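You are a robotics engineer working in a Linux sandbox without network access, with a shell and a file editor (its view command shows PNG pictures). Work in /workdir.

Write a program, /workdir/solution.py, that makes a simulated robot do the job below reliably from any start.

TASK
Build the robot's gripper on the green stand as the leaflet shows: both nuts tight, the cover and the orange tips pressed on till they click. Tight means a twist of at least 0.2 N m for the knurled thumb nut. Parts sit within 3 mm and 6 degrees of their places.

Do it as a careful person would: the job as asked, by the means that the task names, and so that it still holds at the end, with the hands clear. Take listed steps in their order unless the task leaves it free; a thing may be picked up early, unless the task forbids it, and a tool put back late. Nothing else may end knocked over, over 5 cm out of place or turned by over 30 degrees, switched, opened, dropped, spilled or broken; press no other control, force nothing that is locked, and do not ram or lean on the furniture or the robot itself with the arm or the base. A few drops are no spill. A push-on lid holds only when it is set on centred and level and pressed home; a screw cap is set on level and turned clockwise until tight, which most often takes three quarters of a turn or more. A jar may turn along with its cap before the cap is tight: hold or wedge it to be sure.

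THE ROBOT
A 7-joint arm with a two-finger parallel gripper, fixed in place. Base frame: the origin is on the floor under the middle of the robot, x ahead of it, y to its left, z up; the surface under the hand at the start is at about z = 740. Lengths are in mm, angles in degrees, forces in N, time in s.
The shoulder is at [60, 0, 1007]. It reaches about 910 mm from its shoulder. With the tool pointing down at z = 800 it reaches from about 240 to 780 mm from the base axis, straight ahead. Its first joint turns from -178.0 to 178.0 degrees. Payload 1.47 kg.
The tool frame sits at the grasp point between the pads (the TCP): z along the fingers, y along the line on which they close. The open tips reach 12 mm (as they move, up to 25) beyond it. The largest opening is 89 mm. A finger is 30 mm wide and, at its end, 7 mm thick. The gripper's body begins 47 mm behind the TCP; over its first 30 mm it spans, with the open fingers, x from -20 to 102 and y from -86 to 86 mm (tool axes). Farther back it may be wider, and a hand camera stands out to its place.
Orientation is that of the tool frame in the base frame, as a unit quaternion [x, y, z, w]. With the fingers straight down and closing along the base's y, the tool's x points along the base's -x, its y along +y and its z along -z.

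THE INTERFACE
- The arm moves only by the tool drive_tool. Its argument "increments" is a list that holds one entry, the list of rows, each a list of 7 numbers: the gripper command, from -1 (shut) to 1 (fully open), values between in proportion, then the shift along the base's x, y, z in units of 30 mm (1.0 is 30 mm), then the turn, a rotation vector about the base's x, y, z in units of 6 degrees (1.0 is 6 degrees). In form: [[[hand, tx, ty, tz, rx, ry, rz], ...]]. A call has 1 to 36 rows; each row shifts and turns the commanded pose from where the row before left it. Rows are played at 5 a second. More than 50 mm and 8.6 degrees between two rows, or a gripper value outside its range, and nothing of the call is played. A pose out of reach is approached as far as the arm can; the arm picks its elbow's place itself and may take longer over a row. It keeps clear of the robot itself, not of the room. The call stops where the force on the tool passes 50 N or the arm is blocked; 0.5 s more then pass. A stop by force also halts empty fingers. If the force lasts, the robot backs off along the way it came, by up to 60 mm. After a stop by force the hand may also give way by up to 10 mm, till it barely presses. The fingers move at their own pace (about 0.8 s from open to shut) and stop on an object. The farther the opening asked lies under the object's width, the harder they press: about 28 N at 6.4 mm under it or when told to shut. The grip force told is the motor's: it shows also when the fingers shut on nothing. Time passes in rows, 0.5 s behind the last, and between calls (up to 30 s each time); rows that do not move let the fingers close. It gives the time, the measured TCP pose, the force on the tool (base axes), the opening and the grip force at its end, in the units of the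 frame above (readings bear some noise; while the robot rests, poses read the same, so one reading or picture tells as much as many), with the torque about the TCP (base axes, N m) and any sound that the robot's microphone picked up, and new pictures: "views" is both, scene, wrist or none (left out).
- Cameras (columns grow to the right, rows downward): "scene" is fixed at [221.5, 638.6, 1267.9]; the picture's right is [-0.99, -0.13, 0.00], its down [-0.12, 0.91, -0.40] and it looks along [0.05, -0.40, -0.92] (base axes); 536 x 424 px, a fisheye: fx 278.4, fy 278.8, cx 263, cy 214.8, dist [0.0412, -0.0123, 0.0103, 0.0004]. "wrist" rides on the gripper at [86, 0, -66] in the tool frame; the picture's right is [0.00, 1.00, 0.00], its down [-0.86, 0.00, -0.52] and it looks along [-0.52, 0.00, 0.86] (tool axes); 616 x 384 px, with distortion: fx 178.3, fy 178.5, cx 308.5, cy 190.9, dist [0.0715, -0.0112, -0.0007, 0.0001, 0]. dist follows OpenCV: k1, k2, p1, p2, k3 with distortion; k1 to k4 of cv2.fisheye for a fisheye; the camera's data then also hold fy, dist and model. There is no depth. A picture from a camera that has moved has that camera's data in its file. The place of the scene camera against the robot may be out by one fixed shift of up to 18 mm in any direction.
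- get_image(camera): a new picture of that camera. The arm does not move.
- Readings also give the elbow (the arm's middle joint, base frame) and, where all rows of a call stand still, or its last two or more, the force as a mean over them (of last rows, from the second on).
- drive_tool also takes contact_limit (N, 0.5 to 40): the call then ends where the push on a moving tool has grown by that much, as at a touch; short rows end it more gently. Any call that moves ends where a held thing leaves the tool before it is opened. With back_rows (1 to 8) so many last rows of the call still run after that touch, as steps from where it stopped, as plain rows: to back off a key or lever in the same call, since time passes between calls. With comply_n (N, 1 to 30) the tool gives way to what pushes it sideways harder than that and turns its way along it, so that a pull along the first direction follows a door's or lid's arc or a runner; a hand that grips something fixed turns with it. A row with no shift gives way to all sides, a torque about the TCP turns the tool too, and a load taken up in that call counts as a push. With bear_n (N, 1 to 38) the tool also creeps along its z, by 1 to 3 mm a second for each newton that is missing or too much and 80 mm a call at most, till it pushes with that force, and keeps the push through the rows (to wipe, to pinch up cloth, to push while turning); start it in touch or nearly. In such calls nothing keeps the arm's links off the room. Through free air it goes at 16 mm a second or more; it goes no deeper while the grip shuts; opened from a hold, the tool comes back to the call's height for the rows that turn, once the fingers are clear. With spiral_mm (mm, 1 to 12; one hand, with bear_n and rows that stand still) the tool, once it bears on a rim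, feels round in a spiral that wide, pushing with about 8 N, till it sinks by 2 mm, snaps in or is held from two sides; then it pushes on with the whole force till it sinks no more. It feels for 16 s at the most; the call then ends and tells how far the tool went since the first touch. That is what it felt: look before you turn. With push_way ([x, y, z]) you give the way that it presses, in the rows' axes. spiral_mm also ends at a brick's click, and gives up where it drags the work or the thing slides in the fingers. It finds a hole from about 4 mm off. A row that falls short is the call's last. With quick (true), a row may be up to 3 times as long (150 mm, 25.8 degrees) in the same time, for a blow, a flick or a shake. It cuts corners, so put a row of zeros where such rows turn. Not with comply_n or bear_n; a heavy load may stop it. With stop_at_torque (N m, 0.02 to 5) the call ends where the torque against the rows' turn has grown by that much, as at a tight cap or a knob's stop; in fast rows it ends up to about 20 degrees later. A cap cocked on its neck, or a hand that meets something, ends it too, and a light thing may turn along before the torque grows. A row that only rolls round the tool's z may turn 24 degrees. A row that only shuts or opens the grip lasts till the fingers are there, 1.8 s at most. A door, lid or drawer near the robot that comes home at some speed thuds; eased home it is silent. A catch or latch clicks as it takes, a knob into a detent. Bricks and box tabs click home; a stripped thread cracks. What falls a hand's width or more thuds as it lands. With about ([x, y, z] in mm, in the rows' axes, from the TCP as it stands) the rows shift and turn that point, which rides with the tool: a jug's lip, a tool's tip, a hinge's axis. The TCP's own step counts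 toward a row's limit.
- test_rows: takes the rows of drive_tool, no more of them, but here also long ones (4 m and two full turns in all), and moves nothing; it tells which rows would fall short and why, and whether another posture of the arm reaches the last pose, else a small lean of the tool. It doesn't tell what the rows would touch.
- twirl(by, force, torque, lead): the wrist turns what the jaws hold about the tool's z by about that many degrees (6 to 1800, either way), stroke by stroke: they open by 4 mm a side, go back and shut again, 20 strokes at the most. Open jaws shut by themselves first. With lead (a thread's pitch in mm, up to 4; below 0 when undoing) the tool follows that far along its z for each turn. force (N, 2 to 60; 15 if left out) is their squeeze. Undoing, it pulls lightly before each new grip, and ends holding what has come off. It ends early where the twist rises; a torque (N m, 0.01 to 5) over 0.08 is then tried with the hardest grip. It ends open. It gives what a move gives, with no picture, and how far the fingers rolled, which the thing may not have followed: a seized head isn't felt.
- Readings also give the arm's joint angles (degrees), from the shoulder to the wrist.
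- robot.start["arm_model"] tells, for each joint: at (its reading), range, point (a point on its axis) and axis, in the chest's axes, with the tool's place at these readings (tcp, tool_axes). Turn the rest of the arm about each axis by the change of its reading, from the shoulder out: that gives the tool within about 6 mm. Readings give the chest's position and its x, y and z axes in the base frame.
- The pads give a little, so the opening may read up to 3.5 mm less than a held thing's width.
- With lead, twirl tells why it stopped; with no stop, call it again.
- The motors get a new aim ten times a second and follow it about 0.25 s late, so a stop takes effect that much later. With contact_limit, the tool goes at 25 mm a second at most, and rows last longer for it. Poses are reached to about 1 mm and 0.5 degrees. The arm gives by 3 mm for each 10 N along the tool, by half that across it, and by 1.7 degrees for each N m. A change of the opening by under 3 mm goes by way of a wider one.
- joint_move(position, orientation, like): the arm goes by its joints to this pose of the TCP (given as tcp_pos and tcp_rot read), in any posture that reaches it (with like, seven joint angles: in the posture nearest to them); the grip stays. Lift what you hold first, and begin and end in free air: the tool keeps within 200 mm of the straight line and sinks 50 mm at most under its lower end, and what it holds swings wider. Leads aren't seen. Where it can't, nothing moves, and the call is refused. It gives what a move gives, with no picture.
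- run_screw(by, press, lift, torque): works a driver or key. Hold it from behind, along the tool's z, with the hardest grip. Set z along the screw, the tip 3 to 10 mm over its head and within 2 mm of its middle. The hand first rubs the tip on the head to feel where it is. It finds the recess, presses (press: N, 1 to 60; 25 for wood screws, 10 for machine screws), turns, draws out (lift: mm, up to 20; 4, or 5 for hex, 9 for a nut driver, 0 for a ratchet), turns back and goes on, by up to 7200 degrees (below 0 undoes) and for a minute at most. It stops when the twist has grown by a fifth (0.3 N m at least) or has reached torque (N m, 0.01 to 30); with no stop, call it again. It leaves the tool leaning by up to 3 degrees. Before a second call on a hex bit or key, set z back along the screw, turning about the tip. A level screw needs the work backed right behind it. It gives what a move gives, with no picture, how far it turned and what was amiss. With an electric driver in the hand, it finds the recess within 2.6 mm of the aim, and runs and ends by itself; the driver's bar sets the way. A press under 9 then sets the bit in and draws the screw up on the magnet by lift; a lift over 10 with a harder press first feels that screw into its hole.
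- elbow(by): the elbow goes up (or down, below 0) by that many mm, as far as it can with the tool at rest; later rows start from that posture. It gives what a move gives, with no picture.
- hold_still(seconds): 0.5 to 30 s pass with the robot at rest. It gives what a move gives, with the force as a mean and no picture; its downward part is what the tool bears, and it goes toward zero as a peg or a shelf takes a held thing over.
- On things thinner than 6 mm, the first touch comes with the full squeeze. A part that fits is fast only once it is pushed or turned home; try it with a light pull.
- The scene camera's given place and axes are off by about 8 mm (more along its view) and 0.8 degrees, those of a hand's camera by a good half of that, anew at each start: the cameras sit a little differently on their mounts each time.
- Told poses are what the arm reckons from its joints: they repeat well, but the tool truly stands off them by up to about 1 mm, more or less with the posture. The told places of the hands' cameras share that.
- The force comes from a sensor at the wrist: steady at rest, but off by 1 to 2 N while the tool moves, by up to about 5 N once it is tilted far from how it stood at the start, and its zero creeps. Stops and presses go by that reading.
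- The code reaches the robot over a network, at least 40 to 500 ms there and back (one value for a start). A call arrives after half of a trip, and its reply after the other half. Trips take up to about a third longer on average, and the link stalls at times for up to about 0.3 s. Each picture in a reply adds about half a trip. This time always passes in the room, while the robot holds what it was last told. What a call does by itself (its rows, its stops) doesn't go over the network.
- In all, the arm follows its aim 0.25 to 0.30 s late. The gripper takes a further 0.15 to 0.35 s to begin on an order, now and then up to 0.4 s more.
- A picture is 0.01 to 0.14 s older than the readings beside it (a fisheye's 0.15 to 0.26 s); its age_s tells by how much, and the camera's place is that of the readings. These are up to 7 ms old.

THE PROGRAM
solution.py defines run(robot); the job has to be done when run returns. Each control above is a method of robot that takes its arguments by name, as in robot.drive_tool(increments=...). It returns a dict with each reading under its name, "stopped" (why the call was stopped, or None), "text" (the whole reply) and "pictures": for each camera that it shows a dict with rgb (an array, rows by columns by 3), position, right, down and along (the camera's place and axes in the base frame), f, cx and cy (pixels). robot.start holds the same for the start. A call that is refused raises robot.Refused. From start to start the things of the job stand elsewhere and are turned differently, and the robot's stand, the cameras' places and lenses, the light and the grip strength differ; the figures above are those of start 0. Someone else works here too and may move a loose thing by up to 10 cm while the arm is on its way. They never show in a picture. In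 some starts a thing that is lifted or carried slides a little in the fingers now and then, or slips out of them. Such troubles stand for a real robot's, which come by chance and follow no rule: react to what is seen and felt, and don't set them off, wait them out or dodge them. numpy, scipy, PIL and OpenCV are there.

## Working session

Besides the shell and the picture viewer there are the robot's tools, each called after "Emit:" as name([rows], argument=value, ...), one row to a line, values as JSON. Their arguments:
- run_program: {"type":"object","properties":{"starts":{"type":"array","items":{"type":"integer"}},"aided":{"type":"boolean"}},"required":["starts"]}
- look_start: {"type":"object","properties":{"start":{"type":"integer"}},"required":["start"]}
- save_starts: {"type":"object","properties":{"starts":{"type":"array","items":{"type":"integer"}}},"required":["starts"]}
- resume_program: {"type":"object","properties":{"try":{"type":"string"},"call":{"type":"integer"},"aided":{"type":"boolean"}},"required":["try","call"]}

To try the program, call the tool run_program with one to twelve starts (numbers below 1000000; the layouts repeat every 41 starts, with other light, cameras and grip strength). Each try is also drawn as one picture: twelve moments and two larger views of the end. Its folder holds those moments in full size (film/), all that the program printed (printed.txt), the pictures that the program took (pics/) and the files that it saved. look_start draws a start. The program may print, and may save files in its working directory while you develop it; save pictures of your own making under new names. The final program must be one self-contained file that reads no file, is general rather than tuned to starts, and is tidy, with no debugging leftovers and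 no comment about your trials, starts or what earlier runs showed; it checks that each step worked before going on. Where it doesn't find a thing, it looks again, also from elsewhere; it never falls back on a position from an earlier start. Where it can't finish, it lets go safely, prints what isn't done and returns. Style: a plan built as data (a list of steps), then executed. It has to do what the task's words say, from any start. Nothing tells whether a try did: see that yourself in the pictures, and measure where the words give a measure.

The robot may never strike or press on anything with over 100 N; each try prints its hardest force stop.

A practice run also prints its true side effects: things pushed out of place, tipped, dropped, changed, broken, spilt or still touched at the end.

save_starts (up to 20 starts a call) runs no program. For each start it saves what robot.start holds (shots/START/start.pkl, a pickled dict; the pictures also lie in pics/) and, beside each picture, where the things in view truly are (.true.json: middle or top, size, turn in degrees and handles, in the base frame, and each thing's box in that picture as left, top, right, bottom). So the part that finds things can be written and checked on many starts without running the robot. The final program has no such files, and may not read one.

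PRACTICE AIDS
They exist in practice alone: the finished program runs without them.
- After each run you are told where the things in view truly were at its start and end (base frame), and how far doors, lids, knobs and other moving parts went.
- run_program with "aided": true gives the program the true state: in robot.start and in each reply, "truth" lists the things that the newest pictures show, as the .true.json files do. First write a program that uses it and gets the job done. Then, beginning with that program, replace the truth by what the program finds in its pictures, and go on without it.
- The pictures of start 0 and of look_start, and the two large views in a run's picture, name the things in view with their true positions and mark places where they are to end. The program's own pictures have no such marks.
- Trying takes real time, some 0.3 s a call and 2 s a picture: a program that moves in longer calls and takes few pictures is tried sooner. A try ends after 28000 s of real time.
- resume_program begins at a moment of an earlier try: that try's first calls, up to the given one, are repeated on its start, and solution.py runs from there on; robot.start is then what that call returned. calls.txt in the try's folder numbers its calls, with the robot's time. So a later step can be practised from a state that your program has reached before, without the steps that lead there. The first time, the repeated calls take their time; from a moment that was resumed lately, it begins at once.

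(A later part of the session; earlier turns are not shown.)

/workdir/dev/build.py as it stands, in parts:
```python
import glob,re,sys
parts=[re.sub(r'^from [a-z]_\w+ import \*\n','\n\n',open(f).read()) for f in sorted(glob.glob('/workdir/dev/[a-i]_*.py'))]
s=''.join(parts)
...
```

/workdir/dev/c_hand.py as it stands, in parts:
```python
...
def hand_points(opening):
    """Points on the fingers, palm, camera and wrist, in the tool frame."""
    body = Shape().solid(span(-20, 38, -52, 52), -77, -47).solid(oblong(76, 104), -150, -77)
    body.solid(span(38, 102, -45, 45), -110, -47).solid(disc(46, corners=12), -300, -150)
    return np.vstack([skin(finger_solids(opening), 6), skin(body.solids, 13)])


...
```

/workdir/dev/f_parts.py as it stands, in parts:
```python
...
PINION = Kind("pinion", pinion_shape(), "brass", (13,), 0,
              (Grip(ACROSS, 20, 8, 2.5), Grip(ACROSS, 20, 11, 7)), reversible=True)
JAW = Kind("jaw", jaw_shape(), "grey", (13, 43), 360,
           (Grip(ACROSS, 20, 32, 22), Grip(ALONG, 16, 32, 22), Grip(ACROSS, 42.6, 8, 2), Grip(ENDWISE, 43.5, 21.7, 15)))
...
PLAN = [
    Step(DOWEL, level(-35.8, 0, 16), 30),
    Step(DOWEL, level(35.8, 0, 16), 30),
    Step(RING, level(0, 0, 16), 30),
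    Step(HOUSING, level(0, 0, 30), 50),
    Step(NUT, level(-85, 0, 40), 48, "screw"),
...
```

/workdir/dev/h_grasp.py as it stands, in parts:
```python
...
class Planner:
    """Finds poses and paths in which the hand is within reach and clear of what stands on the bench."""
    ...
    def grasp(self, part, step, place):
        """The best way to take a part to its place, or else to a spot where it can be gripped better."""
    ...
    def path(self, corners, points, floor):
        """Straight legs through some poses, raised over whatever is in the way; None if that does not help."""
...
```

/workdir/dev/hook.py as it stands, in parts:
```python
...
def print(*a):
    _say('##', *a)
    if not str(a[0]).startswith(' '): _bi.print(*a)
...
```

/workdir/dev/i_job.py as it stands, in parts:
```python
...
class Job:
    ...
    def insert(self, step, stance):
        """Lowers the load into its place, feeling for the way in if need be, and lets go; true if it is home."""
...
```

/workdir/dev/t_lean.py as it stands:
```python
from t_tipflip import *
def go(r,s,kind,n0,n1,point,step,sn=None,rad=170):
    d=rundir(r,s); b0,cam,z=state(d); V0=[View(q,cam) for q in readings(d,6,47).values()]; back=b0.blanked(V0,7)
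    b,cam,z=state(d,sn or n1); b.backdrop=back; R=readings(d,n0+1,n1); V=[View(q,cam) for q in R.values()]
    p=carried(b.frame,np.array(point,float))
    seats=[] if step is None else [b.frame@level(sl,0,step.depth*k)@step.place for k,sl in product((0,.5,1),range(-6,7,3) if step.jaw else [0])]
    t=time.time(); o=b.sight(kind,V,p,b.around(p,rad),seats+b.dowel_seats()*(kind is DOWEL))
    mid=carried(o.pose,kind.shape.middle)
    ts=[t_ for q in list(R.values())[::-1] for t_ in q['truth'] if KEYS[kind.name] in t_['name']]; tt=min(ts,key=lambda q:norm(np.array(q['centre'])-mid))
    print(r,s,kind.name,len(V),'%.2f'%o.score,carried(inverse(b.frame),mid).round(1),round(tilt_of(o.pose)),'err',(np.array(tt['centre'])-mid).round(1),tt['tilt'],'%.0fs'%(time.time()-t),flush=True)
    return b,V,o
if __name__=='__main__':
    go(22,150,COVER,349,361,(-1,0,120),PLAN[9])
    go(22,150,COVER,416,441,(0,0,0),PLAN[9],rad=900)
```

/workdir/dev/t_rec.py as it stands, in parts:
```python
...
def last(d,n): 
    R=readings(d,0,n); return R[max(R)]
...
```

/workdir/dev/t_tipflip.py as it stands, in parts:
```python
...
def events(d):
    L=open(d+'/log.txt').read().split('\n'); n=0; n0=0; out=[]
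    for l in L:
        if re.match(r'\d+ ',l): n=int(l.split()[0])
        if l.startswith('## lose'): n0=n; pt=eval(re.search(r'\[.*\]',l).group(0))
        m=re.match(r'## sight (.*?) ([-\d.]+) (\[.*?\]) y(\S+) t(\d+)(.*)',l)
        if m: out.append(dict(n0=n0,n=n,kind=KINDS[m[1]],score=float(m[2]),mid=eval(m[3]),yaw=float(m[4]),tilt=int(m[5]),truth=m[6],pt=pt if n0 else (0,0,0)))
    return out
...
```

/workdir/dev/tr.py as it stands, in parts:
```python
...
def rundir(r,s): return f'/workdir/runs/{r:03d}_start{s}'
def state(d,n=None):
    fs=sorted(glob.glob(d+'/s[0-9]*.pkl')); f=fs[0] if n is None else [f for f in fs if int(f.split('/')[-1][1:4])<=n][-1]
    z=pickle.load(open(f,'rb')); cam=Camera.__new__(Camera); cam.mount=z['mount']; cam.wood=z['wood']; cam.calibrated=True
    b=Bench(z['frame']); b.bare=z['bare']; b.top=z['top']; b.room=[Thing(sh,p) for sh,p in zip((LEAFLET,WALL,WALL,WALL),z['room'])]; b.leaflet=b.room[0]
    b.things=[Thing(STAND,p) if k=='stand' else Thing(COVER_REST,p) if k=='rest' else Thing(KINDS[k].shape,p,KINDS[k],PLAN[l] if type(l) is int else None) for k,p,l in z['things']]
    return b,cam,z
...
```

```bash
cd /workdir/dev; cat > /tmp/t3.py <<'E'
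import sys; sys.path.insert(0,'/workdir/dev')
from t_lean import *
import cProfile,pstats,signal
def prof(f,secs=60):
    pr=cProfile.Profile()
    def h(*a): raise TimeoutError
    signal.signal(signal.SIGALRM,h); signal.alarm(secs)
    try: pr.runcall(f)
    except TimeoutError: print('TIMEOUT')
    signal.alarm(0); pstats.Stats(pr).sort_stats('cumtime').print_stats(14)
if sys.argv[1]=='g':
    d=rundir(23,158); e=events(d)[-1]; b,cam,z=state(d,9999); pl=Planner(A(last(d,9999)),b); p=put(b,PINION,e['mid'],e['yaw'],e['tilt']); print(len(hand_points(30)))
    prof(lambda: pl.grasp(p,PLAN[6],b.frame@PLAN[6].place),30)
else:
    d=rundir(23,157); e=events(d)[-1]; print(e)
    prof(lambda: go(23,157,JAW,e['n0'],e['n'],e['pt'],PLAN[7]),150)
E
(OMP_NUM_THREADS=1 python /tmp/t3.py g > /tmp/p0.txt 2>&1 &); OMP_NUM_THREADS=1 python /tmp/t3.py s 2>&1 | grep -v "^$" | cut -c1-150; grep -v "^$" /tmp/p0.txt | cut -c1-150
```

```text
{'n0': 251, 'n': 263, 'kind': Kind(name='jaw', shape=<b_shapes.Shape object at 0x7f8493d4a9f0>, colour='grey', tops=(13, 43), symmetry=360, grips=(Gri
TIMEOUT
         12163474 function calls (12163447 primitive calls) in 150.000 seconds
   Ordered by: cumulative time
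   List reduced from 385 to 14 due to restriction <14>
   ncalls  tottime  percall  cumtime  percall filename:lineno(function)
        1    0.000    0.000  150.000  150.000 /tmp/t3.py:16(<lambda>)
        1    0.000    0.000  150.000  150.000 /workdir/dev/t_lean.py:2(go)
        1    0.000    0.000  149.331  149.331 /workdir/dev/g_bench.py:340(sight)
        2    0.005    0.002  147.626   73.813 /workdir/dev/g_bench.py:249(candidates)
      173    0.040    0.000  139.376    0.806 /workdir/dev/d_view.py:235(scan)
      173   71.518    0.413  139.182    0.805 /workdir/dev/d_view.py:218(best_shifted)
    54924    1.871    0.000   35.077    0.001 /workdir/dev/d_view.py:98(cells)
    53832    1.882    0.000   31.722    0.001 /workdir/dev/d_view.py:122(outline)
   348711    0.194    0.000   28.363    0.000 {method 'clip' of 'numpy.ndarray' objects}
    53832    1.791    0.000   18.813    0.000 /workdir/dev/b_shapes.py:99(shown)
    82284    9.217    0.000   18.728    0.000 /workdir/dev/b_shapes.py:89(hides)
  1158550   11.402    0.000   11.402    0.000 {method 'reduce' of 'numpy.ufunc' objects}
      187    0.006    0.000    9.014    0.048 /workdir/dev/g_bench.py:199(rate)
3895
TIMEOUT
         5241695 function calls in 30.000 seconds
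   Ordered by: cumulative time
   List reduced from 209 to 14 due to restriction <14>
   ncalls  tottime  percall  cumtime  percall filename:lineno(function)
        1    0.000    0.000   30.000   30.000 /tmp/t3.py:13(<lambda>)
        1    0.001    0.001   30.000   30.000 /workdir/dev/h_grasp.py:122(grasp)
      253    0.142    0.001   29.816    0.118 /workdir/dev/h_grasp.py:80(stance)
        2    0.001    0.001   29.770   14.885 /workdir/dev/h_grasp.py:103(transfer)
     5780    6.471    0.001   26.163    0.005 /workdir/dev/g_bench.py:113(clearance)
     5719    0.015    0.000   26.155    0.005 /workdir/dev/h_grasp.py:74(crowding)
   416604   13.115    0.000   13.115    0.000 {method 'reduce' of 'numpy.ufunc' objects}
    67374    0.043    0.000    7.801    0.000 {method 'all' of 'numpy.ndarray' objects}
   333206    5.767    0.000    5.767    0.000 /workdir/dev/a_geom.py:37(carried)
   107380    0.048    0.000    3.395    0.000 {method 'max' of 'numpy.ndarray' objects}
    44185    0.977    0.000    3.339    0.000 /workdir/dev/b_shapes.py:85(distance)
     5719    0.250    0.000    2.240    0.000 /workdir/dev/h_grasp.py:57(hindrance)
```

```bash
cd /workdir/dev; wc -l *.py | tail -30; cat g_bench.py
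```

```text
    11 t_124.py
    27 t_back.py
     9 t_cal.py
     6 t_cov.py
    20 t_det.py
    18 t_flip.py
    23 t_hand.py
    15 t_hand2.py
    15 t_ins.py
    14 t_lean.py
    29 t_lie.py
    12 t_mos.py
    14 t_ortho.py
    39 t_plan.py
    34 t_rec.py
    14 t_reg.py
    13 t_rel.py
     5 t_s.py
    10 t_s114.py
     9 t_seek.py
    13 t_show.py
    32 t_stand.py
    20 t_stock.py
    14 t_sup.py
    25 t_tipflip.py
     8 t_x.py
    26 tl.py
    16 tr.py
    20 tt.py
  2668 total
from f_parts import *
# ---------------------------------------------------------------- the bench

FAINT, SURE, CLEAR = 0.2, 0.3, 0.42     # grades for the share of a thing's edges that pictures confirm


@dataclass(eq=False)
class Sighting:
    pose: np.ndarray = None
    score: float = 0.0
    length: float = 0.0     # of the edges in view, in pixels

    @property
    def merit(self):
        """Decides between sightings of one thing: the more of it they explain, the better."""
        return self.score * np.sqrt(self.length)


def ranked(sightings):
    return sorted(sightings, key=lambda sighting: -sighting.score)


@dataclass(eq=False)
class Thing:
    shape: Shape
    pose: np.ndarray
    kind: Kind = None
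    step: Step = None       # the step in which it has been fitted

    @property
    def middle(self):
        return carried(self.pose, self.shape.middle)

    @property
    def top(self):
        return carried(self.pose, self.shape.corners)[:, 2].max()

    def distance(self, points):
        return self.shape.distance(carried(inverse(self.pose), points))

    def hides(self, points, eye):
        back = inverse(self.pose)
        return self.shape.hides(carried(back, points), carried(back, eye))

    def covers(self, ground, margin):
        """Which points of the bench top lie under this thing or within a margin of it."""
        covered = norm(ground - self.middle) < self.shape.radius + 20
        covered[covered] = np.minimum(*(self.distance(ground[covered] + z * UP) for z in (6, 16))) < margin
        return covered


def best_patches(yaws, step, layers):
    """The cells and yaws at which rectangles collect most of their maps; layers are (map, half size, centre)."""
    reach = int(max(norm(np.add(half, np.abs(centre))) for _, half, centre in layers) / step) + 1
    offsets = ground_grid(*[np.arange(-reach, reach + 1) * step] * 2)
    scores = []
    for yaw in yaws:
        local = carried(level(yaw=-yaw), offsets)[..., :2]
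        scores.append(sum(cv2.filter2D(np.float32(values), -1, np.float32((np.abs(local - centre) < half).all(-1)),
                                       borderType=cv2.BORDER_CONSTANT) for values, half, centre in layers))
    best, turn = np.max(scores, axis=0), np.argmax(scores, axis=0)
    peaks = sorted(zip(*np.nonzero(best == ndimage.maximum_filter(best, 11))), key=lambda cell: -best[cell])
    return [(cell, yaws[turn[cell]]) for cell in peaks[:4]]


def find_stand(view):
    """How clearly one picture shows the stand, and the stand's pose."""
    grid = ground_grid(*[np.arange(-700, 701, 5.0)] * 2) + [*view.eye[:2], TABLE + 15]
    green, wood, grey = (view.shows(colour, grid) * 1.0 for colour in ("green", "wood", "grey"))
    near_green = cv2.boxFilter(green, -1, (51, 51), normalize=False) > 25
    layers = [(2 * green - 2.5 * wood - ~near_green, (125, 50), (0, 0)), (0.1 * grey - 2 * green, (100, 28), (0, 0)),
              (0.5 * wood, (145, 70), (0, 0))]
    sightings = []
    for cell, yaw in best_patches(range(0, 180, 4), 5, layers):
        where = refine(STAND, scan(STAND, level(z=TABLE), [view], grid[cell], 24, 3, yaw + np.arange(-8, 9, 2)), [view])
        share, length = support(STAND, where, [view])
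        sightings.append((near_green[cell] * share * length / (length + 150), where))
    return max(sightings, key=lambda pair: pair[0])


class Bench:
    """What stands where. Its frame is the stand's, with y pointing away from the robot."""
    CELL = 4.0

    def __init__(self, stand):
        self.frame = stand
        self.things = [Thing(STAND, stand)]
        self.leaflet, self.room = None, []
        self.doubted = []       # parts that turned out not to be there, or not to lie that way
        self.former = []        # parts that are being looked for, in their last known poses
        self.backdrop = []      # the first pictures, with all known things blanked out
        self.local = ground_grid(np.arange(-720, 721, self.CELL), np.arange(-400, 481, self.CELL))
        self.grid = carried(stand, self.local)
        self.top = self.bare = np.ones(self.grid.shape[:2], bool)

    def map_room(self, views):
        """Finds the leaflet and the bench's edges; beyond its ends and its back, walls are assumed."""
        wood = np.any([view.shows("wood", self.grid) for view in views], axis=0)
        self.bare = ndimage.binary_opening(wood, iterations=2)
        x, y = self.local[..., 0], self.local[..., 1]
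        left, right = x[0, self.bare.sum(0) > 30][[0, -1]]
        front, back = y[self.bare.sum(1) > 30, 0][[0, -1]]
        covered = np.where(self.bare, -1.0, 1.0) * (y > 10) * (np.abs(x) < 400) * ~self.things[0].covers(self.grid, 4)
        layers = [(2 * covered, (210, 16), (0, 16)), (-covered, (230, 26), (0, 6))]
        cell, yaw = best_patches(range(-20, 21), self.CELL, layers)[0]
        yaws = bearing(self.frame[:, 0]) + yaw + np.arange(-2, 2.1)
        leaflet = scan(LEAFLET, level(z=TABLE), views, self.grid[cell], 24, 2, yaws)
        walls = (level(left, 0, 0, 180), level(right), level(0, back, 0, 90))
        self.leaflet = Thing(LEAFLET, refine(LEAFLET, leaflet, views))
        self.room = [self.leaflet] + [Thing(WALL, self.frame @ wall) for wall in walls]
        self.top = (y > front) & ~np.any([thing.covers(self.grid, 0) for thing in self.room], axis=0)

    def clearance(self, points, ignore=None, limit=30.0):
        """How far points stay from everything that is, or may still be, above the bench top; up to a limit."""
        least, low, high = limit, points.min(0), points.max(0)
        for thing in self.things + self.room + [part for part in self.former if part.top > TABLE + 65]:
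            if thing is not ignore and norm(thing.middle - thing.middle.clip(low, high)) < thing.shape.radius + least:
                local = carried(inverse(thing.pose), points)
                near = local[(np.abs(local - thing.shape.middle) < thing.shape.size / 2 + least).all(1)]
                if len(near):
                    least = max(0.0, min(least, thing.shape.distance(near).min()))
        return least

    def parts(self, kind):
        return [thing for thing in self.things if thing.kind is kind]

    def loose(self, kind):
        return [part for part in self.parts(kind) if not part.step]

    def pending(self, steps):
        return [step for step in steps if not any(thing.step is step for thing in self.things)]

    def riders(self):
        """The topmost fitted part of each jaw."""
        fitted = sorted((thing for thing in self.things if thing.step and thing.step.jaw), key=lambda thing: thing.top)
        return list({part.step.jaw: part for part in fitted}.values())

    def neighbours(self, point, ignore=None, reach=60):
        return [thing for thing in self.things
                if thing is not ignore and norm(thing.middle - point) < thing.shape.radius + reach]

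    def around(self, point, radius):
        return norm((self.grid - point)[..., :2]) < radius

    def cell(self, points):
        index = np.round((carried(inverse(self.frame), points) - self.local[0, 0]) / self.CELL).astype(int)
        return index[..., 1].clip(0, len(self.grid) - 1), index[..., 0].clip(0, len(self.grid[0]) - 1)

    def nearest_views(self, views, point, count):
        """The pictures that show a point best."""
        around = point + 20 * np.array([[0, 0, 0], [1, 0, 0], [-1, 0, 0], [0, 1, 0], [0, -1, 0]])

        def merit(view):
            sight = view.eye - point
            shown = view.open[view.cells(view.project(around))] & ~self.leaflet.hides(around, view.eye)
            return shown.mean() ** 2 * sight[2] / norm(sight) ** 2

        return sorted(views, key=merit, reverse=True)[:count]

    def colour_share(self, views, colour, points, free):
        """For each point, the share of the pictures that show a colour there in front of free bench top."""
        hits, total = 0, 0.1
        for view in views:
            sight = view.eye - points
            behind = points - sight * (points[:, 2:] - TABLE) / sight[:, 2:]
            cells = view.cells(view.project(points))
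            shown = view.open[cells] & free[self.cell(behind)] & ~self.leaflet.hides(points, view.eye)
            weight = shown * (sight[:, 2] / norm(sight)) ** 3
            hits, total = hits + weight * view.colours[colour][cells], total + weight
        return hits / total

    def seeds(self, kind, views, area, rests):
        """Places in an area, outside the known things, where the kind's colour gathers; the likeliest first."""
        free = self.top & ~np.any([thing.covers(self.grid, 4) for thing in self.things], axis=0)
        area = area & free
        blur = (4 if kind.colour == "grey" else kind.shape.size[:2].min() / 4) / self.CELL
        score = np.zeros(area.shape)
        for height in {top + rest[2, 3] if rest[2, 2] > 0.99 else round(carried(rest, kind.shape.middle)[2])
                       for rest in rests for top in kind.tops}:
            layer = np.zeros(area.shape)
            layer[area] = self.colour_share(views, kind.colour, self.grid[area] + height * UP, free)
            score = np.maximum(score, cv2.GaussianBlur(layer, (0, 0), blur))
        peaks = (score == ndimage.maximum_filter(score, 9)) & (score > 0.25)
        prominence = score - 0.6 * cv2.GaussianBlur(score, (0, 0), 5 * blur)
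        return list(self.grid[peaks][np.argsort(-prominence[peaks])][:16 if kind.colour in ("grey", "brass") else 5])

    def ledges(self, point):
        """Places on the level faces of known things where something dropped at a point may have landed."""
        offsets = ground_grid(*[np.arange(-60, 61, 4.0)] * 2).reshape(-1, 3)
        ground, steps = offsets + [*point[:2], TABLE], np.arange(0, 160.0)
        heights = np.zeros(len(ground))
        for thing in self.neighbours(point * [1, 1, 0] + TABLE * UP, reach=100):
            inside = thing.distance(ground[:, None] + np.outer(steps, UP)) < 0.5
            heights = np.maximum(heights, (inside * steps).max(1))
        patches = np.column_stack([np.round(offsets[:, :2] / 28), heights])
        faces = [(patches == patch).all(1) for patch in np.unique(patches, axis=0) if 0 < patch[2] < point[2] - TABLE]
        return [ground[face].mean(0) + heights[face][0] * UP for face in faces if face.sum() > 9]

    def rate(self, kind, where, views, freedom=None, ignore=None):
        """Fits a kind near a pose, and grades the support that the pictures lend it."""
        middle = carried(where, kind.shape.middle)
        views, others = self.nearest_views(views, middle, 5), self.neighbours(middle, ignore) + [self.leaflet]
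        freedom = freedom or (FLAT if kind.symmetry or 5 < tilt_of(where) < 175 else SLIDE)
        where = refine(kind.shape, where, views, freedom, others=others)
        share, length = support(kind.shape, where, views, others)
        return Sighting(where, share * length / (length + 30), length)

    def nearby(self, part, views, yaws, reach):
        """The best sighting of a known part turned by one of some angles and shifted by up to a distance."""
        poses = [nudged(part.pose, part.middle, [0, 0, 0, 0, 0, yaw]) for yaw in yaws]
        shifts = ground_grid(*[np.arange(-reach, reach + 1, 2.0)] * 2).reshape(-1, 3)
        seen = self.rate(part.kind, best_shifted(part.shape, poses, views, shifts), views, ignore=part)
        return seen if seen.score > CLEAR and self.has_room(part.kind, seen.pose, part) else Sighting()

    def relocate(self, part, views):
        """A sighting of a known part: where it was, unless it shows much better the other way round or close by."""
        seen = self.rate(part.kind, part.pose, views, ignore=part)
        flipped = self.nearby(part, views, [180], 20) if part.kind.symmetry == 360 else Sighting()
        moved = self.nearby(part, views, range(-15, 16, 5), 46) if seen.score < CLEAR else Sighting()
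        if moved.score > seen.score + 0.2:
            seen = moved
        return flipped if flipped.merit > 1.12 * seen.merit else seen

    def slid(self, part, where, view):
        """A pose of a part on a jaw, moved along the stand to where a picture shows the part best."""
        shifts = np.outer(np.arange(-10, 10.1, 0.5), self.frame[:3, 0])
        return best_shifted(part.shape, [where], [view], shifts, self.neighbours(part.middle, part))

    def drift(self, part, view):
        """How far a fitted part has slid along the stand, measured against the stand; None if it does not show."""
        where = refine(STAND, self.frame, [view], others=self.things[1:]) @ part.step.place
        seen = self.rate(part.kind, self.slid(part, where, view), [view], SLIDE, part)
        return (seen.pose - where)[:3, 3] @ self.frame[:3, 0] if seen.score > FAINT else None

    def inspect(self, part, step, view):
        """A sighting of a part that should be in a step's place."""
        part.pose = self.frame @ step.place
        if step.jaw:
            part.pose = self.slid(part, part.pose, view)
        seen = self.relocate(part, [view])
        part.pose = self.frame @ step.place
        return seen

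    def has_room(self, kind, where, ignore=None):
        inner = carried(where, kind.shape.filling[:100])
        others = [thing for thing in self.neighbours(where[:3, 3], ignore) if (kind, thing.kind) != (DOWEL, HOLDER)]
        return all(np.mean(thing.distance(inner) < -1.5) < 0.04 for thing in others + self.room)

    def candidates(self, kind, views, seeds, rests):
        """Sightings of a kind about some places, in each of some resting poses."""
        rated = []
        for seed, rest in product(seeds, rests):
            near = self.nearest_views(views, seed + 20 * UP, 4)
            period = kind.symmetry if abs(rest[2, 2]) > 0.99 else 360
            yaws = np.arange(0, period or 1, min(12, 220 / kind.shape.radius))
            half = np.clip(0.7 * kind.shape.radius, 15, 40)
            where = scan(kind.shape, raised(rest, seed[2]), near, seed, half, 2.5, yaws)
            rated.append(self.rate(kind, where, views))
        return rated

    def is_propped(self, kind, where):
        """Whether a part in some pose would have both a footing and something to lean on."""
        points = carried(where, part_points(kind))
        lowest = points[points[:, 2].argmin()]
        footing = min([lowest[2] - TABLE] + [thing.distance(points).min() for thing in self.neighbours(lowest)])
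        return lowest[2] > TABLE - 2.5 and footing < 4 and self.clearance(points) < 4

    def leaning(self, kind, where, views):
        """Sightings of a part that leans on something near a pose; the more it is tilted, the less they count."""
        middle, rated = carried(where, kind.shape.middle), []
        if self.clearance(carried(where, part_points(kind))) > 12:
            return rated
        steps = np.arange(-7, 8) * np.clip(kind.shape.radius / 15, 1.5, 3)
        near, shifts = self.nearest_views(views, middle, 4), np.array(list(product(steps, steps, steps[2:])))
        for tilt in (10, 22, 34, 46, 58):
            turns = product(heading(np.arange(0, 360, 720 / tilt)) * tilt, np.outer((-8, 0, 8), UP))
            poses = [nudged(where, middle, [0, 0, 0, *lean + yaw]) for lean, yaw in turns]
            rough = polish(kind.shape, best_shifted(kind.shape, poses, near, shifts), near)
            fitted = self.rate(kind, rough, views, FREE)
            if self.is_propped(kind, fitted.pose):
                rated.append(replace(fitted, score=fitted.score - 0.03 - tilt / 600))
        return rated

    def enter(self, kind, where):
        """Adds a loose part; a cover that lies raised on nothing known has its rest under it."""
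        self.former = [part for part in self.former if part.kind is not kind]
        lifted = kind.lift and abs(carried(where, kind.shape.corners)[:, 2].min() - TABLE - kind.lift) < 2
        if lifted and self.clearance(carried(where, part_points(kind))) > 3:
            self.things.append(Thing(COVER_REST, level(*where[:2, 3], TABLE, bearing(where[:, 0]))))
        self.things.append(Thing(kind.shape, where, kind))

    def forget(self, part):
        self.things = [thing for thing in self.things if thing is not part]
        self.former.append(part)

    def dowel_seats(self):
        return [holder.pose @ seat for holder in self.parts(HOLDER) for seat in DOWEL_SEATS]

    def search(self, kind, count, views, area, grade=SURE):
        """Finds things of a kind that stand on an area as they were laid out, until there are so many."""
        if len(self.parts(kind)) >= count:
            return
        rests = [level(z=kind.lift)]
        rated = ([self.rate(kind, seat, views) for seat in self.dowel_seats()] if kind is DOWEL
                 else self.candidates(kind, views, self.seeds(kind, views, area, rests), rests))
        for sighting in ranked(rated):
            if len(self.parts(kind)) < count and sighting.score > grade and self.has_room(kind, sighting.pose):
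                self.enter(kind, sighting.pose)

    def follow_holder(self, views, area):
        """Keeps track of the block that the dowel pins stand in."""
        for holder in self.parts(HOLDER):
            if area[self.cell(holder.middle)] and self.relocate(holder, views).score < SURE:
                self.things.remove(holder)
        self.search(HOLDER, 1, views, area)

    def blanked(self, views, width):
        """Copies of pictures in which the edges of the known things count for nothing."""
        return [view.without((view.outline(thing.shape, thing.pose, self.neighbours(thing.middle, thing))
                              for thing in self.things), width) for view in views]

    def novel(self, kind, sighting):
        """A sighting marked down for whatever of it the first pictures showed at that place already."""
        if not self.backdrop or sighting.score < FAINT:
            return sighting
        return replace(sighting, score=sighting.score - self.rate(kind, sighting.pose, self.backdrop).score / 2)

    def doubts(self, kind, where):
        return sum(part.kind is kind and mismatch(kind, part.pose, where) < 5 for part in self.doubted)

    def as_left(self, kind, sighting, views):
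        """A sighting turned end for end, if the part was laid down that way and pictures can hardly tell."""
        middle = carried(sighting.pose, kind.shape.middle)
        turned = self.rate(kind, nudged(sighting.pose, middle, [0, 0, 0, 0, 0, 180]), views)
        laid = [part.pose for part in self.former if part.kind is kind and 45 < tilt_of(part.pose) < 135]
        if turned.score > 0.8 * sighting.score and any(mismatch(kind, where, turned.pose) < 8 for where in laid):
            return replace(sighting, pose=turned.pose)
        return sighting

    def sight(self, kind, views, point, area, seats):
        """The likeliest sighting of a part lost at a point: on an area, on what stands there, or in some seats."""
        def undecided():
            return not any(each.score > 1.25 * CLEAR and self.has_room(kind, each.pose) for each in rated)

        views = self.blanked(views, 2)
        rests = resting_poses(kind) + [level(z=kind.lift)] * (kind.lift > 0)
        seated = [self.rate(kind, seat, views) for seat in seats]
        rated = self.candidates(kind, views, self.seeds(kind, views, area, rests), rests)
        if undecided():
            rated += self.candidates(kind, views, self.ledges(point), resting_poses(kind))
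        if undecided():
            leads = ranked(rated)[:5] + ranked(seated)[:2]
            rated += [each for lead in leads for each in self.leaning(kind, lead.pose, views)]
        rated = seated + [self.novel(kind, each) for each in rated if self.has_room(kind, each.pose)]
        rated = [replace(each, score=each.score * 0.7 ** self.doubts(kind, each.pose)) for each in rated]
        if not rated:
            return Sighting()
        best = ranked(rated)[0]
        rivals = [each for each in rated if each.score >= min(0.8 * best.score, best.score)
                  and norm(carried(each.pose, kind.shape.middle) - carried(best.pose, kind.shape.middle)) < 10]
        return self.as_left(kind, max(rivals, key=lambda each: each.merit), views)

    def free_spots(self, part, shoulder):
        """Bare places within easy reach that leave room around a part; the best first."""
        taken = np.any([thing.covers(self.grid, 0) for thing in self.things if thing is not part], axis=0)
        room = ndimage.distance_transform_edt(self.top & (self.bare | part.covers(self.grid, 9)) & ~taken) * self.CELL
        merit = (np.minimum(room - part.shape.radius, 55) - 0.03 * norm(self.grid - part.middle)
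                 - 0.5 * (np.abs(norm((self.grid - shoulder)[..., :2]) - 500) - 130).clip(0))
        peaks = merit == ndimage.maximum_filter(merit, 15)
        return self.grid[peaks][np.argsort(-merit[peaks])][:5]
```

```bash
cd /workdir/dev; cat i_job.py
```

```text
from h_grasp import *
# ---------------------------------------------------------------- the job

TOUCH = 4.0         # N: a push of this much ends a gentle move
ABOVE_PARTS = 72    # mm over the bench: the empty hand passes over every loose part
STAND_OFF = 14      # mm over its goal at which a load is looked at and brought into line
NEAR = 4.5          # mm: a part that a picture shows this close to its place is in it
WORK_AREA = 520     # mm round the stand, within which parts are looked for
PITCH = 1.25        # mm, of the thumb nuts' thread

# A search, round by round: the camera's distance from the spot (None for the whole bench) and its height,
# the radius that is searched, and the grade that ends it.
SEARCH = ((90, 170, 170, CLEAR), (130, 210, 260, CLEAR), (None, None, 900, CLEAR), (70, 150, 900, SURE))


class Setback(Exception):
    """Something went otherwise than planned; the step can be tried again."""


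class Stuck(Exception):
    """The job cannot be finished."""


class Job:
    def __init__(self, robot):
        self.robot = robot
        self.arm = Arm(robot)
        self.bench = self.planner = None
        self.load = None            # the part in the hand
        self.held = None            # its pose in the tool frame
        self.width = 0              # its width between the pads
        self.rolled = 0             # degrees by which the present nut has been turned down its stud
        self.checks_due = 0         # how many more times the jaws may be looked at and slid
        self.missing = []           # kinds of parts that have to be looked for, each with its last known place

    # ------------------------------------------------------------ getting about

    def travel(self, goal, opening=None):
        arm = self.arm
        points, floor = hand_points(round(max(arm.opening, opening or 0))), ABOVE_PARTS
        if self.load:
            load = carried(self.held, part_points(self.load.kind))
            points, floor = np.vstack([points, load, load + 10 * UP]), 14
        else:
            arm.untwist(self.bench.frame)
            lift = self.planner.headroom(arm.tool, points, floor)
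            if 3 < lift < np.inf:
                arm.rise(lift)
        poses = self.planner.route(goal, points, floor)
        if poses and opening:
            arm.order = opening
        arrived = poses and arm.follow(poses)
        self.check_load()
        if not arrived or norm((goal - arm.tool)[:3, 3]) > 15:
            self.planner.shunned.append(goal)
            arm.rise(15)
            arm.untwist(self.bench.frame)
            raise Setback("the hand did not get through")

    def hover_over(self, tool, top):
        """A pose raised until the fingertips are over a height and over all loose parts."""
        lowest = carried(tool, hand_points(20))[:, 2].min()
        return raised(tool, max(TABLE + ABOVE_PARTS, top + 10) - lowest)

    def look_from(self, eyes, spins):
        views = []
        for tool in filter(lambda tool: tool is not None, map(self.planner.viewpoint, eyes, spins)):
            with suppress(Setback):
                self.travel(tool, 8)
                views.append(self.arm.look())
        return views

    def look_round(self, point, distance, height):
        spins = np.array([-120, -40, 40, 120]) * np.copysign(1, -self.arm.spin(self.arm.tool))
        centre = np.array([*point[:2], max(TABLE, point[2] - 50) + height])
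        return self.look_from(centre + distance * heading(self.arm.azimuth(point) - spins), spins)

    def survey(self):
        """Pictures of the whole work area, in a round trip along its front and its back."""
        columns = np.arange(-290, 391, 170)
        eyes = [(x, 60, 240) for x in columns[::-1]] + [(x, -130, 240) for x in columns]
        return self.look_from(carried(self.bench.frame, np.roll(eyes, -2, axis=0)), [0] * len(eyes))

    # ------------------------------------------------------------ finding things

    def sight_stand(self):
        """The stand's rough pose, seen past the open or the shut fingers, or else from further round."""
        arm = self.arm
        home, sightings = arm.tool, [find_stand(View(self.robot.start, arm.camera))]
        arm.grip(8)
        for swing in (0, 25, -25, 50, -50):
            arm.move(nudged(home, arm.shoulder, [0, 0, 0, 0, 0, swing]))
            sightings.append(find_stand(arm.look()))
            score, stand = max(sightings, key=lambda pair: pair[0])
            if score > SURE:
                return stand
        raise Stuck("the green stand is not in sight")

    def overlook(self, stand):
        """Goes above the stand; gives its pose with y pointing away from the robot, and the picture."""
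        arm = self.arm
        for back in (60, 90, 120):
            outward = arm.azimuth(stand[:3, 3])
            above = stand[:3, 3] - back * heading(outward) + 280 * UP
            arm.swing(tool_pose(above, outward - 180 - np.clip(arm.joints[6], -130, 130)))
            arm.swing(tool_pose(above, outward - 180, lean_toward(outward, 15)))
            arm.raise_elbow()
            arm.untwist(stand)
            view = arm.look()
            score, seen = find_stand(view)
            if score > SURE:
                return seen @ level(yaw=180 * (seen[:3, 1] @ heading(outward) < 0)), view
        raise Stuck("the green stand cannot be made out")

    def locate_stand(self):
        """Finds the stand, and from pictures all round it the true place of the camera."""
        arm = self.arm
        stand, overview = self.overlook(self.sight_stand())
        views = [overview]
        for spin, height in ((0, 150), (-120, 110), (-60, 150), (60, 150), (120, 110)):
            yaw = arm.azimuth(stand[:3, 3]) - 180 - spin
            if not arm.swing(tool_pose(stand[:3, 3] + height * UP + 50 * heading(yaw), yaw)):
                raise Stuck("the hand met something above the stand")
            views.append(arm.look())
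        self.lay_out(stand, views)
        return views

    def lay_out(self, stand, views):
        """Sets up the model of the bench from all pictures so far."""
        stand = calibrate(STAND, stand, views)
        if support(STAND, stand, views)[0] < SURE:
            raise Stuck("the pictures do not agree on the stand's place")
        self.bench = Bench(stand)
        self.bench.map_room(views)
        self.planner = Planner(self.arm, self.bench)

    def take_stock(self):
        views = self.locate_stand() + self.survey()
        self.lay_out(self.bench.frame, views)
        bench, centre = self.bench, self.bench.frame[:3, 3]
        kinds = (HOUSING, COVER, HOLDER, RING, PINION, TIP, CHUCK, JAW, FINGER, NUT, DOWEL)
        for grade, kind in product((CLEAR, SURE), kinds):
            area = bench.around(centre, 700 if kind is CHUCK else WORK_AREA)
            bench.search(kind, NEEDED[kind] or (4 if kind is CHUCK else 1), views, area, grade)
        if all([self.account_for(kind) for kind in NEEDED]):
            bench.backdrop = bench.blanked(views, 7)

    def account_for(self, kind):
        """Looks all over the bench for whichever parts of a kind are not known; true if all are known then."""
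        for _ in range(NEEDED[kind] - len(self.bench.parts(kind))):
            self.seek(kind, self.bench.frame[:3, 3])
        return len(self.bench.parts(kind)) == NEEDED[kind]

    def seek(self, kind, point):
        """Looks for a part round a point, then round the best lead so far and over the whole bench."""
        bench, views, lead, best = self.bench, [], point, Sighting()
        seats = [bench.frame @ level(slide, 0, step.depth * share) @ step.place
                 for step in bench.pending(PLAN)[:1] if step.kind is kind
                 for share, slide in product((0, 0.5, 1), range(-6, 7, 3) if step.jaw else [0])]
        for distance, height, radius, grade in SEARCH:
            views += self.look_round(lead, distance, height) if distance else self.survey()
            area = bench.around(point, radius) & bench.around(bench.frame[:3, 3], WORK_AREA)
            if kind is DOWEL:
                bench.follow_holder(views, area)
            found = bench.sight(kind, views, point, area, seats + bench.dowel_seats() * (kind is DOWEL))
            best = found if found.score > SURE else best
            if best.score > grade:
                bench.enter(kind, best.pose)
                return
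            lead = carried(found.pose, kind.shape.middle) if found.score > FAINT else point

    def lose(self, part, point):
        """Takes a loose part off the model of the bench, to be looked for round a point."""
        if not part.step:
            self.bench.forget(part)
            self.missing.append((part.kind, point))

    def doubt(self, part, reason):
        """Gives up the belief in a part's pose; gives the setback to raise."""
        self.bench.doubted.append(part)
        self.lose(part, part.middle)
        return Setback(f"the {part.kind.name} {reason}")

    def confirm(self, part):
        """Corrects a part's pose from a new picture; gives how far it was off, or None if it does not show."""
        seen = self.bench.relocate(part, [self.arm.look()])
        if seen.score < FAINT:
            return None
        before, part.pose = part.pose, seen.pose
        return mismatch(part.kind, before, part.pose)

    # ------------------------------------------------------------ picking up and putting down

    def check_load(self):
        """A load that is gone will have fallen a little way back, since the arm takes time to stop."""
        arm = self.arm
        if self.load and arm.opening < self.width - 6:
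            part, self.load = self.load, None
            back = (arm.origin - arm.tool)[:3, 3] * [1, 1, 0]
            self.lose(part, carried(arm.tool @ self.held, part.shape.middle) + back * 70 / max(70, norm(back)))
            raise Setback(f"the {part.kind.name} slipped out of the fingers")

    def poise(self, part, height):
        """Brings the fingertips to a height over a part's top; gives the tool pose in which they would touch it."""
        found = self.planner.fingertips_on(part)
        if not found:
            raise self.doubt(part, "is where the fingertips cannot get at it")
        touching, opening = found
        self.travel(raised(touching, height), opening)
        self.arm.align(raised(touching, height), np.zeros(3))
        return touching

    def drag_clear(self, part):
        """Draws a part into the open with the fingertips, if it is seen and felt where it should be."""
        arm = self.arm
        touching = self.poise(part, 25)
        error = self.confirm(part)
        if error is not None and error < 6:
            if not arm.sink(31, TOUCH - 1, 1.5) and abs((arm.tool - touching)[2, 3]) < 5:
                arm.move(level(*self.planner.way_out(part)) @ arm.tool, 3, bear_n=6, push_way=[0, 0, -1])
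            arm.rise(30, 8)

    def approach(self, part, step):
        """Chooses a grasp and hovers over the part, until a close picture agrees with the plan."""
        for _ in range(3):
            grasp = self.planner.grasp(part, step, self.bench.frame @ step.place)
            if grasp is None:
                if not part.step:
                    self.drag_clear(part)
                raise self.doubt(part, "lay where the hand could not grip it")
            twin = inverse(part.pose) @ grasp.pick.where
            self.travel(self.hover_over(grasp.pick.where @ grasp.hold.approach, part.top), grasp.pick.opening)
            error = self.confirm(part)
            if error is None:
                raise self.doubt(part, "is not where it was")
            if error < 3:
                return grasp, twin
        raise self.doubt(part, "does not keep still")

    def take_hold(self, part, step):
        """Grips a part where it is; gives the grasp."""
        arm = self.arm
        grasp, twin = self.approach(part, step)
        hold = grasp.hold
        goal = part.pose @ twin @ hold.approach
        pinch = np.array([0, 0, tip_reach(hold.width)])
        arm.align(raised(goal, arm.tool[2, 3] - goal[2, 3]), pinch)
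        arm.sink(arm.tool[2, 3] - goal[2, 3] - 2, TOUCH, 5)
        if arm.tool[2, 3] - goal[2, 3] > 4:
            self.planner.shunned.append(goal)
            self.lose(part, part.middle)
            raise Setback(f"the fingers met something on the way to the {part.kind.name}")
        if (self.confirm(part) or 0) > 3:
            raise Setback(f"the {part.kind.name} has shifted")
        goal = part.pose @ twin @ hold.approach
        arm.align(goal, pinch)
        arm.grip(0)
        arm.stay(2)
        if not -3.5 < arm.opening - hold.width < (3.5 if hold.square else 8):
            arm.grip(grasp.pick.opening)
            raise self.doubt(part, "is not between the fingers as it should be")
        self.bench.things.remove(part)
        self.load, self.width = part, hold.width
        self.held = level(*carried(inverse(arm.tool), goal[:3, 3]) * [1, 0, 1]) @ inverse(hold.tool)
        return grasp

    def lift(self, grasp):
        part, self.rolled = self.load, 0
        free = self.arm.move(raised(self.arm.tool, 10), 5, contact_limit=12)
        self.check_load()
        if not free:
            self.let_go(grasp.pick.opening)
            raise self.doubt(part, "is held fast")

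    def present(self, where):
        """Brings the load into line just above a pose, if a picture shows that it still sits as it was taken."""
        arm, kind = self.arm, self.load.kind
        goal = raised(where, STAND_OFF) @ inverse(self.held)
        self.travel(goal)
        view = arm.look()
        self.check_load()
        slipped = None if kind.mirror else slipped_pose(kind.shape, view.tool @ self.held, view)
        if slipped is not None:
            self.held = inverse(view.tool) @ slipped
            raise Setback(f"the {kind.name} has slid in the fingers")
        aligned = arm.align(goal, self.held[:3, 3])
        self.check_load()
        if not aligned:
            self.planner.shunned.append(goal)
            raise Setback(f"the {kind.name} could not be brought into line")

    def gap(self, where):
        """How far the load is above a pose."""
        self.check_load()
        return (self.arm.tool @ self.held - where)[2, 3]

    def let_go(self, opening, free_push=0.0):
        """Takes the push off the load, opens and rises clear of it."""
        arm, part = self.arm, self.load
        arm.rise(np.clip((arm.push - free_push - 1) / 3.3, 0, 6))
        part.pose, self.load = arm.tool @ self.held, None
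        self.bench.things.append(part)
        arm.grip(opening)
        arm.move(self.hover_over(arm.tool, part.top), 8)

    def park(self, stance):
        """Puts the load down on the bench, to be looked at and gripped anew."""
        part = self.load
        self.present(stance.where)
        free_push = self.arm.push
        self.arm.sink(self.gap(stance.where) + 6, TOUCH - 1)
        self.check_load()
        self.let_go(stance.opening, free_push)
        self.planner.worn[self.width] += 1
        self.lose(part, part.middle)

    def unload(self):
        """Parks whatever the hand holds: upright if it can, else in any way in which it will lie."""
        if not self.load:
            return
        for rest in resting_poses(self.load.kind):
            spots = [twin for spot in self.planner.parking(self.load, [rest])
                     for twin in twins(self.load.kind, spot, 30)]
            stance = self.planner.stance(self.load, inverse(self.held), self.width, spots, LEAVING)
            if stance.opening:
                return self.park(stance)
        raise Stuck(f"there is no place to put the {self.load.kind.name} down")

    # ------------------------------------------------------------ fitting parts

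    def insert(self, step, stance):
        """Lowers the load into its place, feeling for the way in if need be, and lets go; true if it is home."""
        arm, part, where = self.arm, self.load, stance.where
        enough = {"seat": 1.5, "click": 3, "screw": step.depth + 1.5}[step.fixing]
        entered = max(enough, step.depth - 4)
        bearing_down = {"bear_n": 15 if step.fixing == "click" else 8, "push_way": [0, 0, -1]}
        self.present(raised(where, step.depth))
        free_push, self.checks_due = arm.push, 5
        arm.sink(self.gap(where) + 3, TOUCH)
        if self.gap(where) > enough:
            arm.stay(12, **bearing_down)
        if self.gap(where) > enough and arm.push < free_push + 3:
            arm.sink(self.gap(where) + 3, TOUCH)
        # Circling with a part that has already entered would lever its jaw against the cover.
        if self.gap(where) > (entered if step.jaw else enough):
            arm.stay(12, spiral_mm=4, **bearing_down)
        gap = self.gap(where)
        if gap > entered:
            arm.rise(step.depth + STAND_OFF - gap, 5)
            raise Setback(f"the {part.kind.name} did not go in")
        if step.fixing == "screw":
            return self.tighten()
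        self.let_go(stance.opening, free_push)
        return gap < 1.5 and step.fixing == "seat"

    def turn_nut(self, calls, until, **options):
        """Twirls the nut between the fingers until a test holds, unwinding the wrist in between; true if it does."""
        arm, start = self.arm, self.arm.tool
        for _ in range(calls):
            self.rolled += arm.twirl(**options) * np.sign(options["by"])
            if until():
                return True
            arm.grip(self.width + 13)
            arm.swing(raised(start, (arm.tool - start)[2, 3]))
            arm.raise_elbow()
        return False

    def tighten(self):
        """Turns the held nut until it is tight; one that binds before it has run down the stud comes off again."""
        arm, part = self.arm, self.load
        arm.stay(4, bear_n=4)
        tight = self.turn_nut(6, lambda: "torque asked for" in arm.stop, by=1800, force=15, torque=0.3, lead=PITCH)
        if tight and self.rolled < 900:
            tight = False
            if self.turn_nut(4, lambda: arm.opening < self.width + 3 and "no room" not in arm.stop,
                             by=-1800, force=30, torque=1.0, lead=-PITCH):
                arm.order = 0
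                arm.rise(STAND_OFF + 8, 5)
                raise Setback("the thumb nut went on askew")
        self.let_go(self.width + 13)
        if not tight:
            self.lose(part, part.middle)
            raise Setback("the thumb nut does not get tight")
        return True

    def press(self, part, step):
        """Pushes a part home with the fingertips, and feels whether its top is then at the right height."""
        arm = self.arm
        touching, self.checks_due = self.poise(part, step.depth + 8), 5
        for force, pace in ((20, 2), (28, 1)) if step.fixing == "click" else ((10, 2),):
            arm.sink((arm.tool - touching)[2, 3] + 4 + force / 3, force, pace)
            excess = (arm.tool - touching)[2, 3]
            if arm.clicks and excess < 2.7:
                break
        arm.rise(25, 8)
        if not -1.7 < excess < 2.7:
            raise self.doubt(part, "does not sit at the right height")
        self.travel(raised(touching, 45), 50)

    def is_in_place(self, kind, where, step, height):
        """Whether a pose lies in a step's place, or above it by up to a height; a jaw may have slid along."""
        frame = self.bench.frame
        shift = frame[:3, :3].T @ (carried(where, kind.shape.middle) - carried(frame @ step.place, kind.shape.middle))
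        slide = np.clip(shift[0], -8, 8) if step.jaw else 0
        return -3 < shift[2] < height and mismatch(kind, where, frame @ level(slide, 0, shift[2]) @ step.place) < NEAR

    def secure(self, part, step, home):
        """Makes sure by sight, and where in doubt by touch, that a part that has been let go is in its place."""
        part.pose = self.bench.frame @ step.place
        seen = self.bench.inspect(part, step, self.arm.look()) if home else Sighting()
        if seen.score < FAINT:
            self.press(part, step)
            seen = self.bench.inspect(part, step, self.arm.look())
        if seen.score > SURE and not self.is_in_place(part.kind, seen.pose, step, 3):
            self.lose(part, part.middle)
            raise Setback(f"the {part.kind.name} sits off its place")
        part.step = step

    def worst_drift(self):
        """Of the topmost parts on the jaws, the one that a picture shows farthest along from its place, and how far."""
        frame, riders = self.bench.frame, self.bench.riders()
        beside = carried(frame, np.array([0, -45, max(part.top for part in riders) - TABLE + 45]))
        self.travel(tool_pose(beside, bearing(frame[:, 0]) - 90), 8)
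        view = self.arm.look()
        drifts = [self.bench.drift(part, view) for part in riders]
        for part, drift in zip(riders, drifts):
            if drift is None:
                part.step = None
                self.lose(part, part.middle)
                raise Setback(f"the fitted {part.kind.name} does not show")
        return max(zip(riders, drifts), key=lambda pair: abs(pair[1]))

    def centre_jaws(self):
        """Slides the jaws, which nothing holds in their channel, back to their places."""
        frame = self.bench.frame
        while self.checks_due and self.bench.riders():
            self.checks_due -= 1
            part, drift = self.worst_drift()
            if abs(drift) < 1.3:
                self.checks_due = 0
                return
            part.pose = frame @ level(drift) @ part.step.place
            grasp = self.take_hold(part, part.step)
            self.arm.align(level(*-drift * frame[:3, 0]) @ self.arm.tool, np.zeros(3))
            self.let_go(grasp.pick.opening)
            part.pose = frame @ part.step.place

    def heed_pops(self):
        """A pop means that a part which had clicked has come loose, so all of them have to be pressed again."""
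        if self.arm.pops:
            self.arm.pops = self.arm.clicks = 0
            for thing in self.bench.things:
                if thing.step and thing.step.fixing == "click":
                    thing.step = None

    def attempt(self, step):
        """One go at fitting a part, or at putting it where it can be gripped for that."""
        bench = self.bench
        if not self.account_for(step.kind):
            raise Stuck(f"a {step.kind.name} is not to be found")
        part = min(bench.loose(step.kind), key=lambda part: norm(part.middle - (bench.frame @ step.place)[:3, 3]))
        if step.fixing != "screw" and self.is_in_place(part.kind, part.pose, step, step.depth - 4):
            return self.secure(part, step, home=False)
        on_stud = step.fixing == "screw" and self.is_in_place(part.kind, part.pose, step, step.depth + 2)
        grasp = self.take_hold(part, step)
        if on_stud:
            return self.secure(part, step, self.tighten())
        self.lift(grasp)
        if grasp.direct:
            self.secure(part, step, self.insert(step, grasp.put))
        else:
            self.park(grasp.put)

    def carry_out(self, steps):
        """Works until all of some steps are done, clearing up after each go."""
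        self.arm.clicks = self.rolled = 0
        self.planner.shunned.clear()
        self.planner.worn.clear()
        for _ in range(24):
            try:
                self.unload()
                while self.missing:
                    self.seek(*self.missing.pop())
                self.centre_jaws()
                self.heed_pops()
                if not self.bench.pending(steps):
                    return
                self.attempt(self.bench.pending(steps)[0])
            except (Setback, self.robot.Refused) as setback:
                print(f"Setback: {setback}.")
        if self.bench.pending(steps):
            raise Stuck(f"the {steps[-1].kind.name} could not be fitted")

    def withdraw(self):
        """Puts down what the hand still holds, and takes the hand away from the work."""
        arm = self.arm
        with suppress(Setback, Stuck):
            self.unload()
        if self.load:
            arm.sink(arm.tool[2, 3] - TABLE, TOUCH)
            self.let_go(self.width + 10, arm.push)
        if self.bench:
            away = carried(self.bench.frame, np.array([0, -120, 260]))
            self.travel(tool_pose(away, arm.azimuth(away) - 180))


def run(robot):
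    job = Job(robot)
    try:
        job.take_stock()
        for count in range(1, len(PLAN) + 1):
            job.carry_out(PLAN[:count])
        print("The gripper is built.")
    except (Stuck, robot.Refused) as trouble:
        left = job.bench.pending(PLAN) if job.bench else PLAN
        print(f"Stopped: {trouble}. Not done: {', '.join(step.kind.name for step in left)}.")
    try:
        job.withdraw()
    except (Setback, robot.Refused):
        job.arm.rise(60)
```

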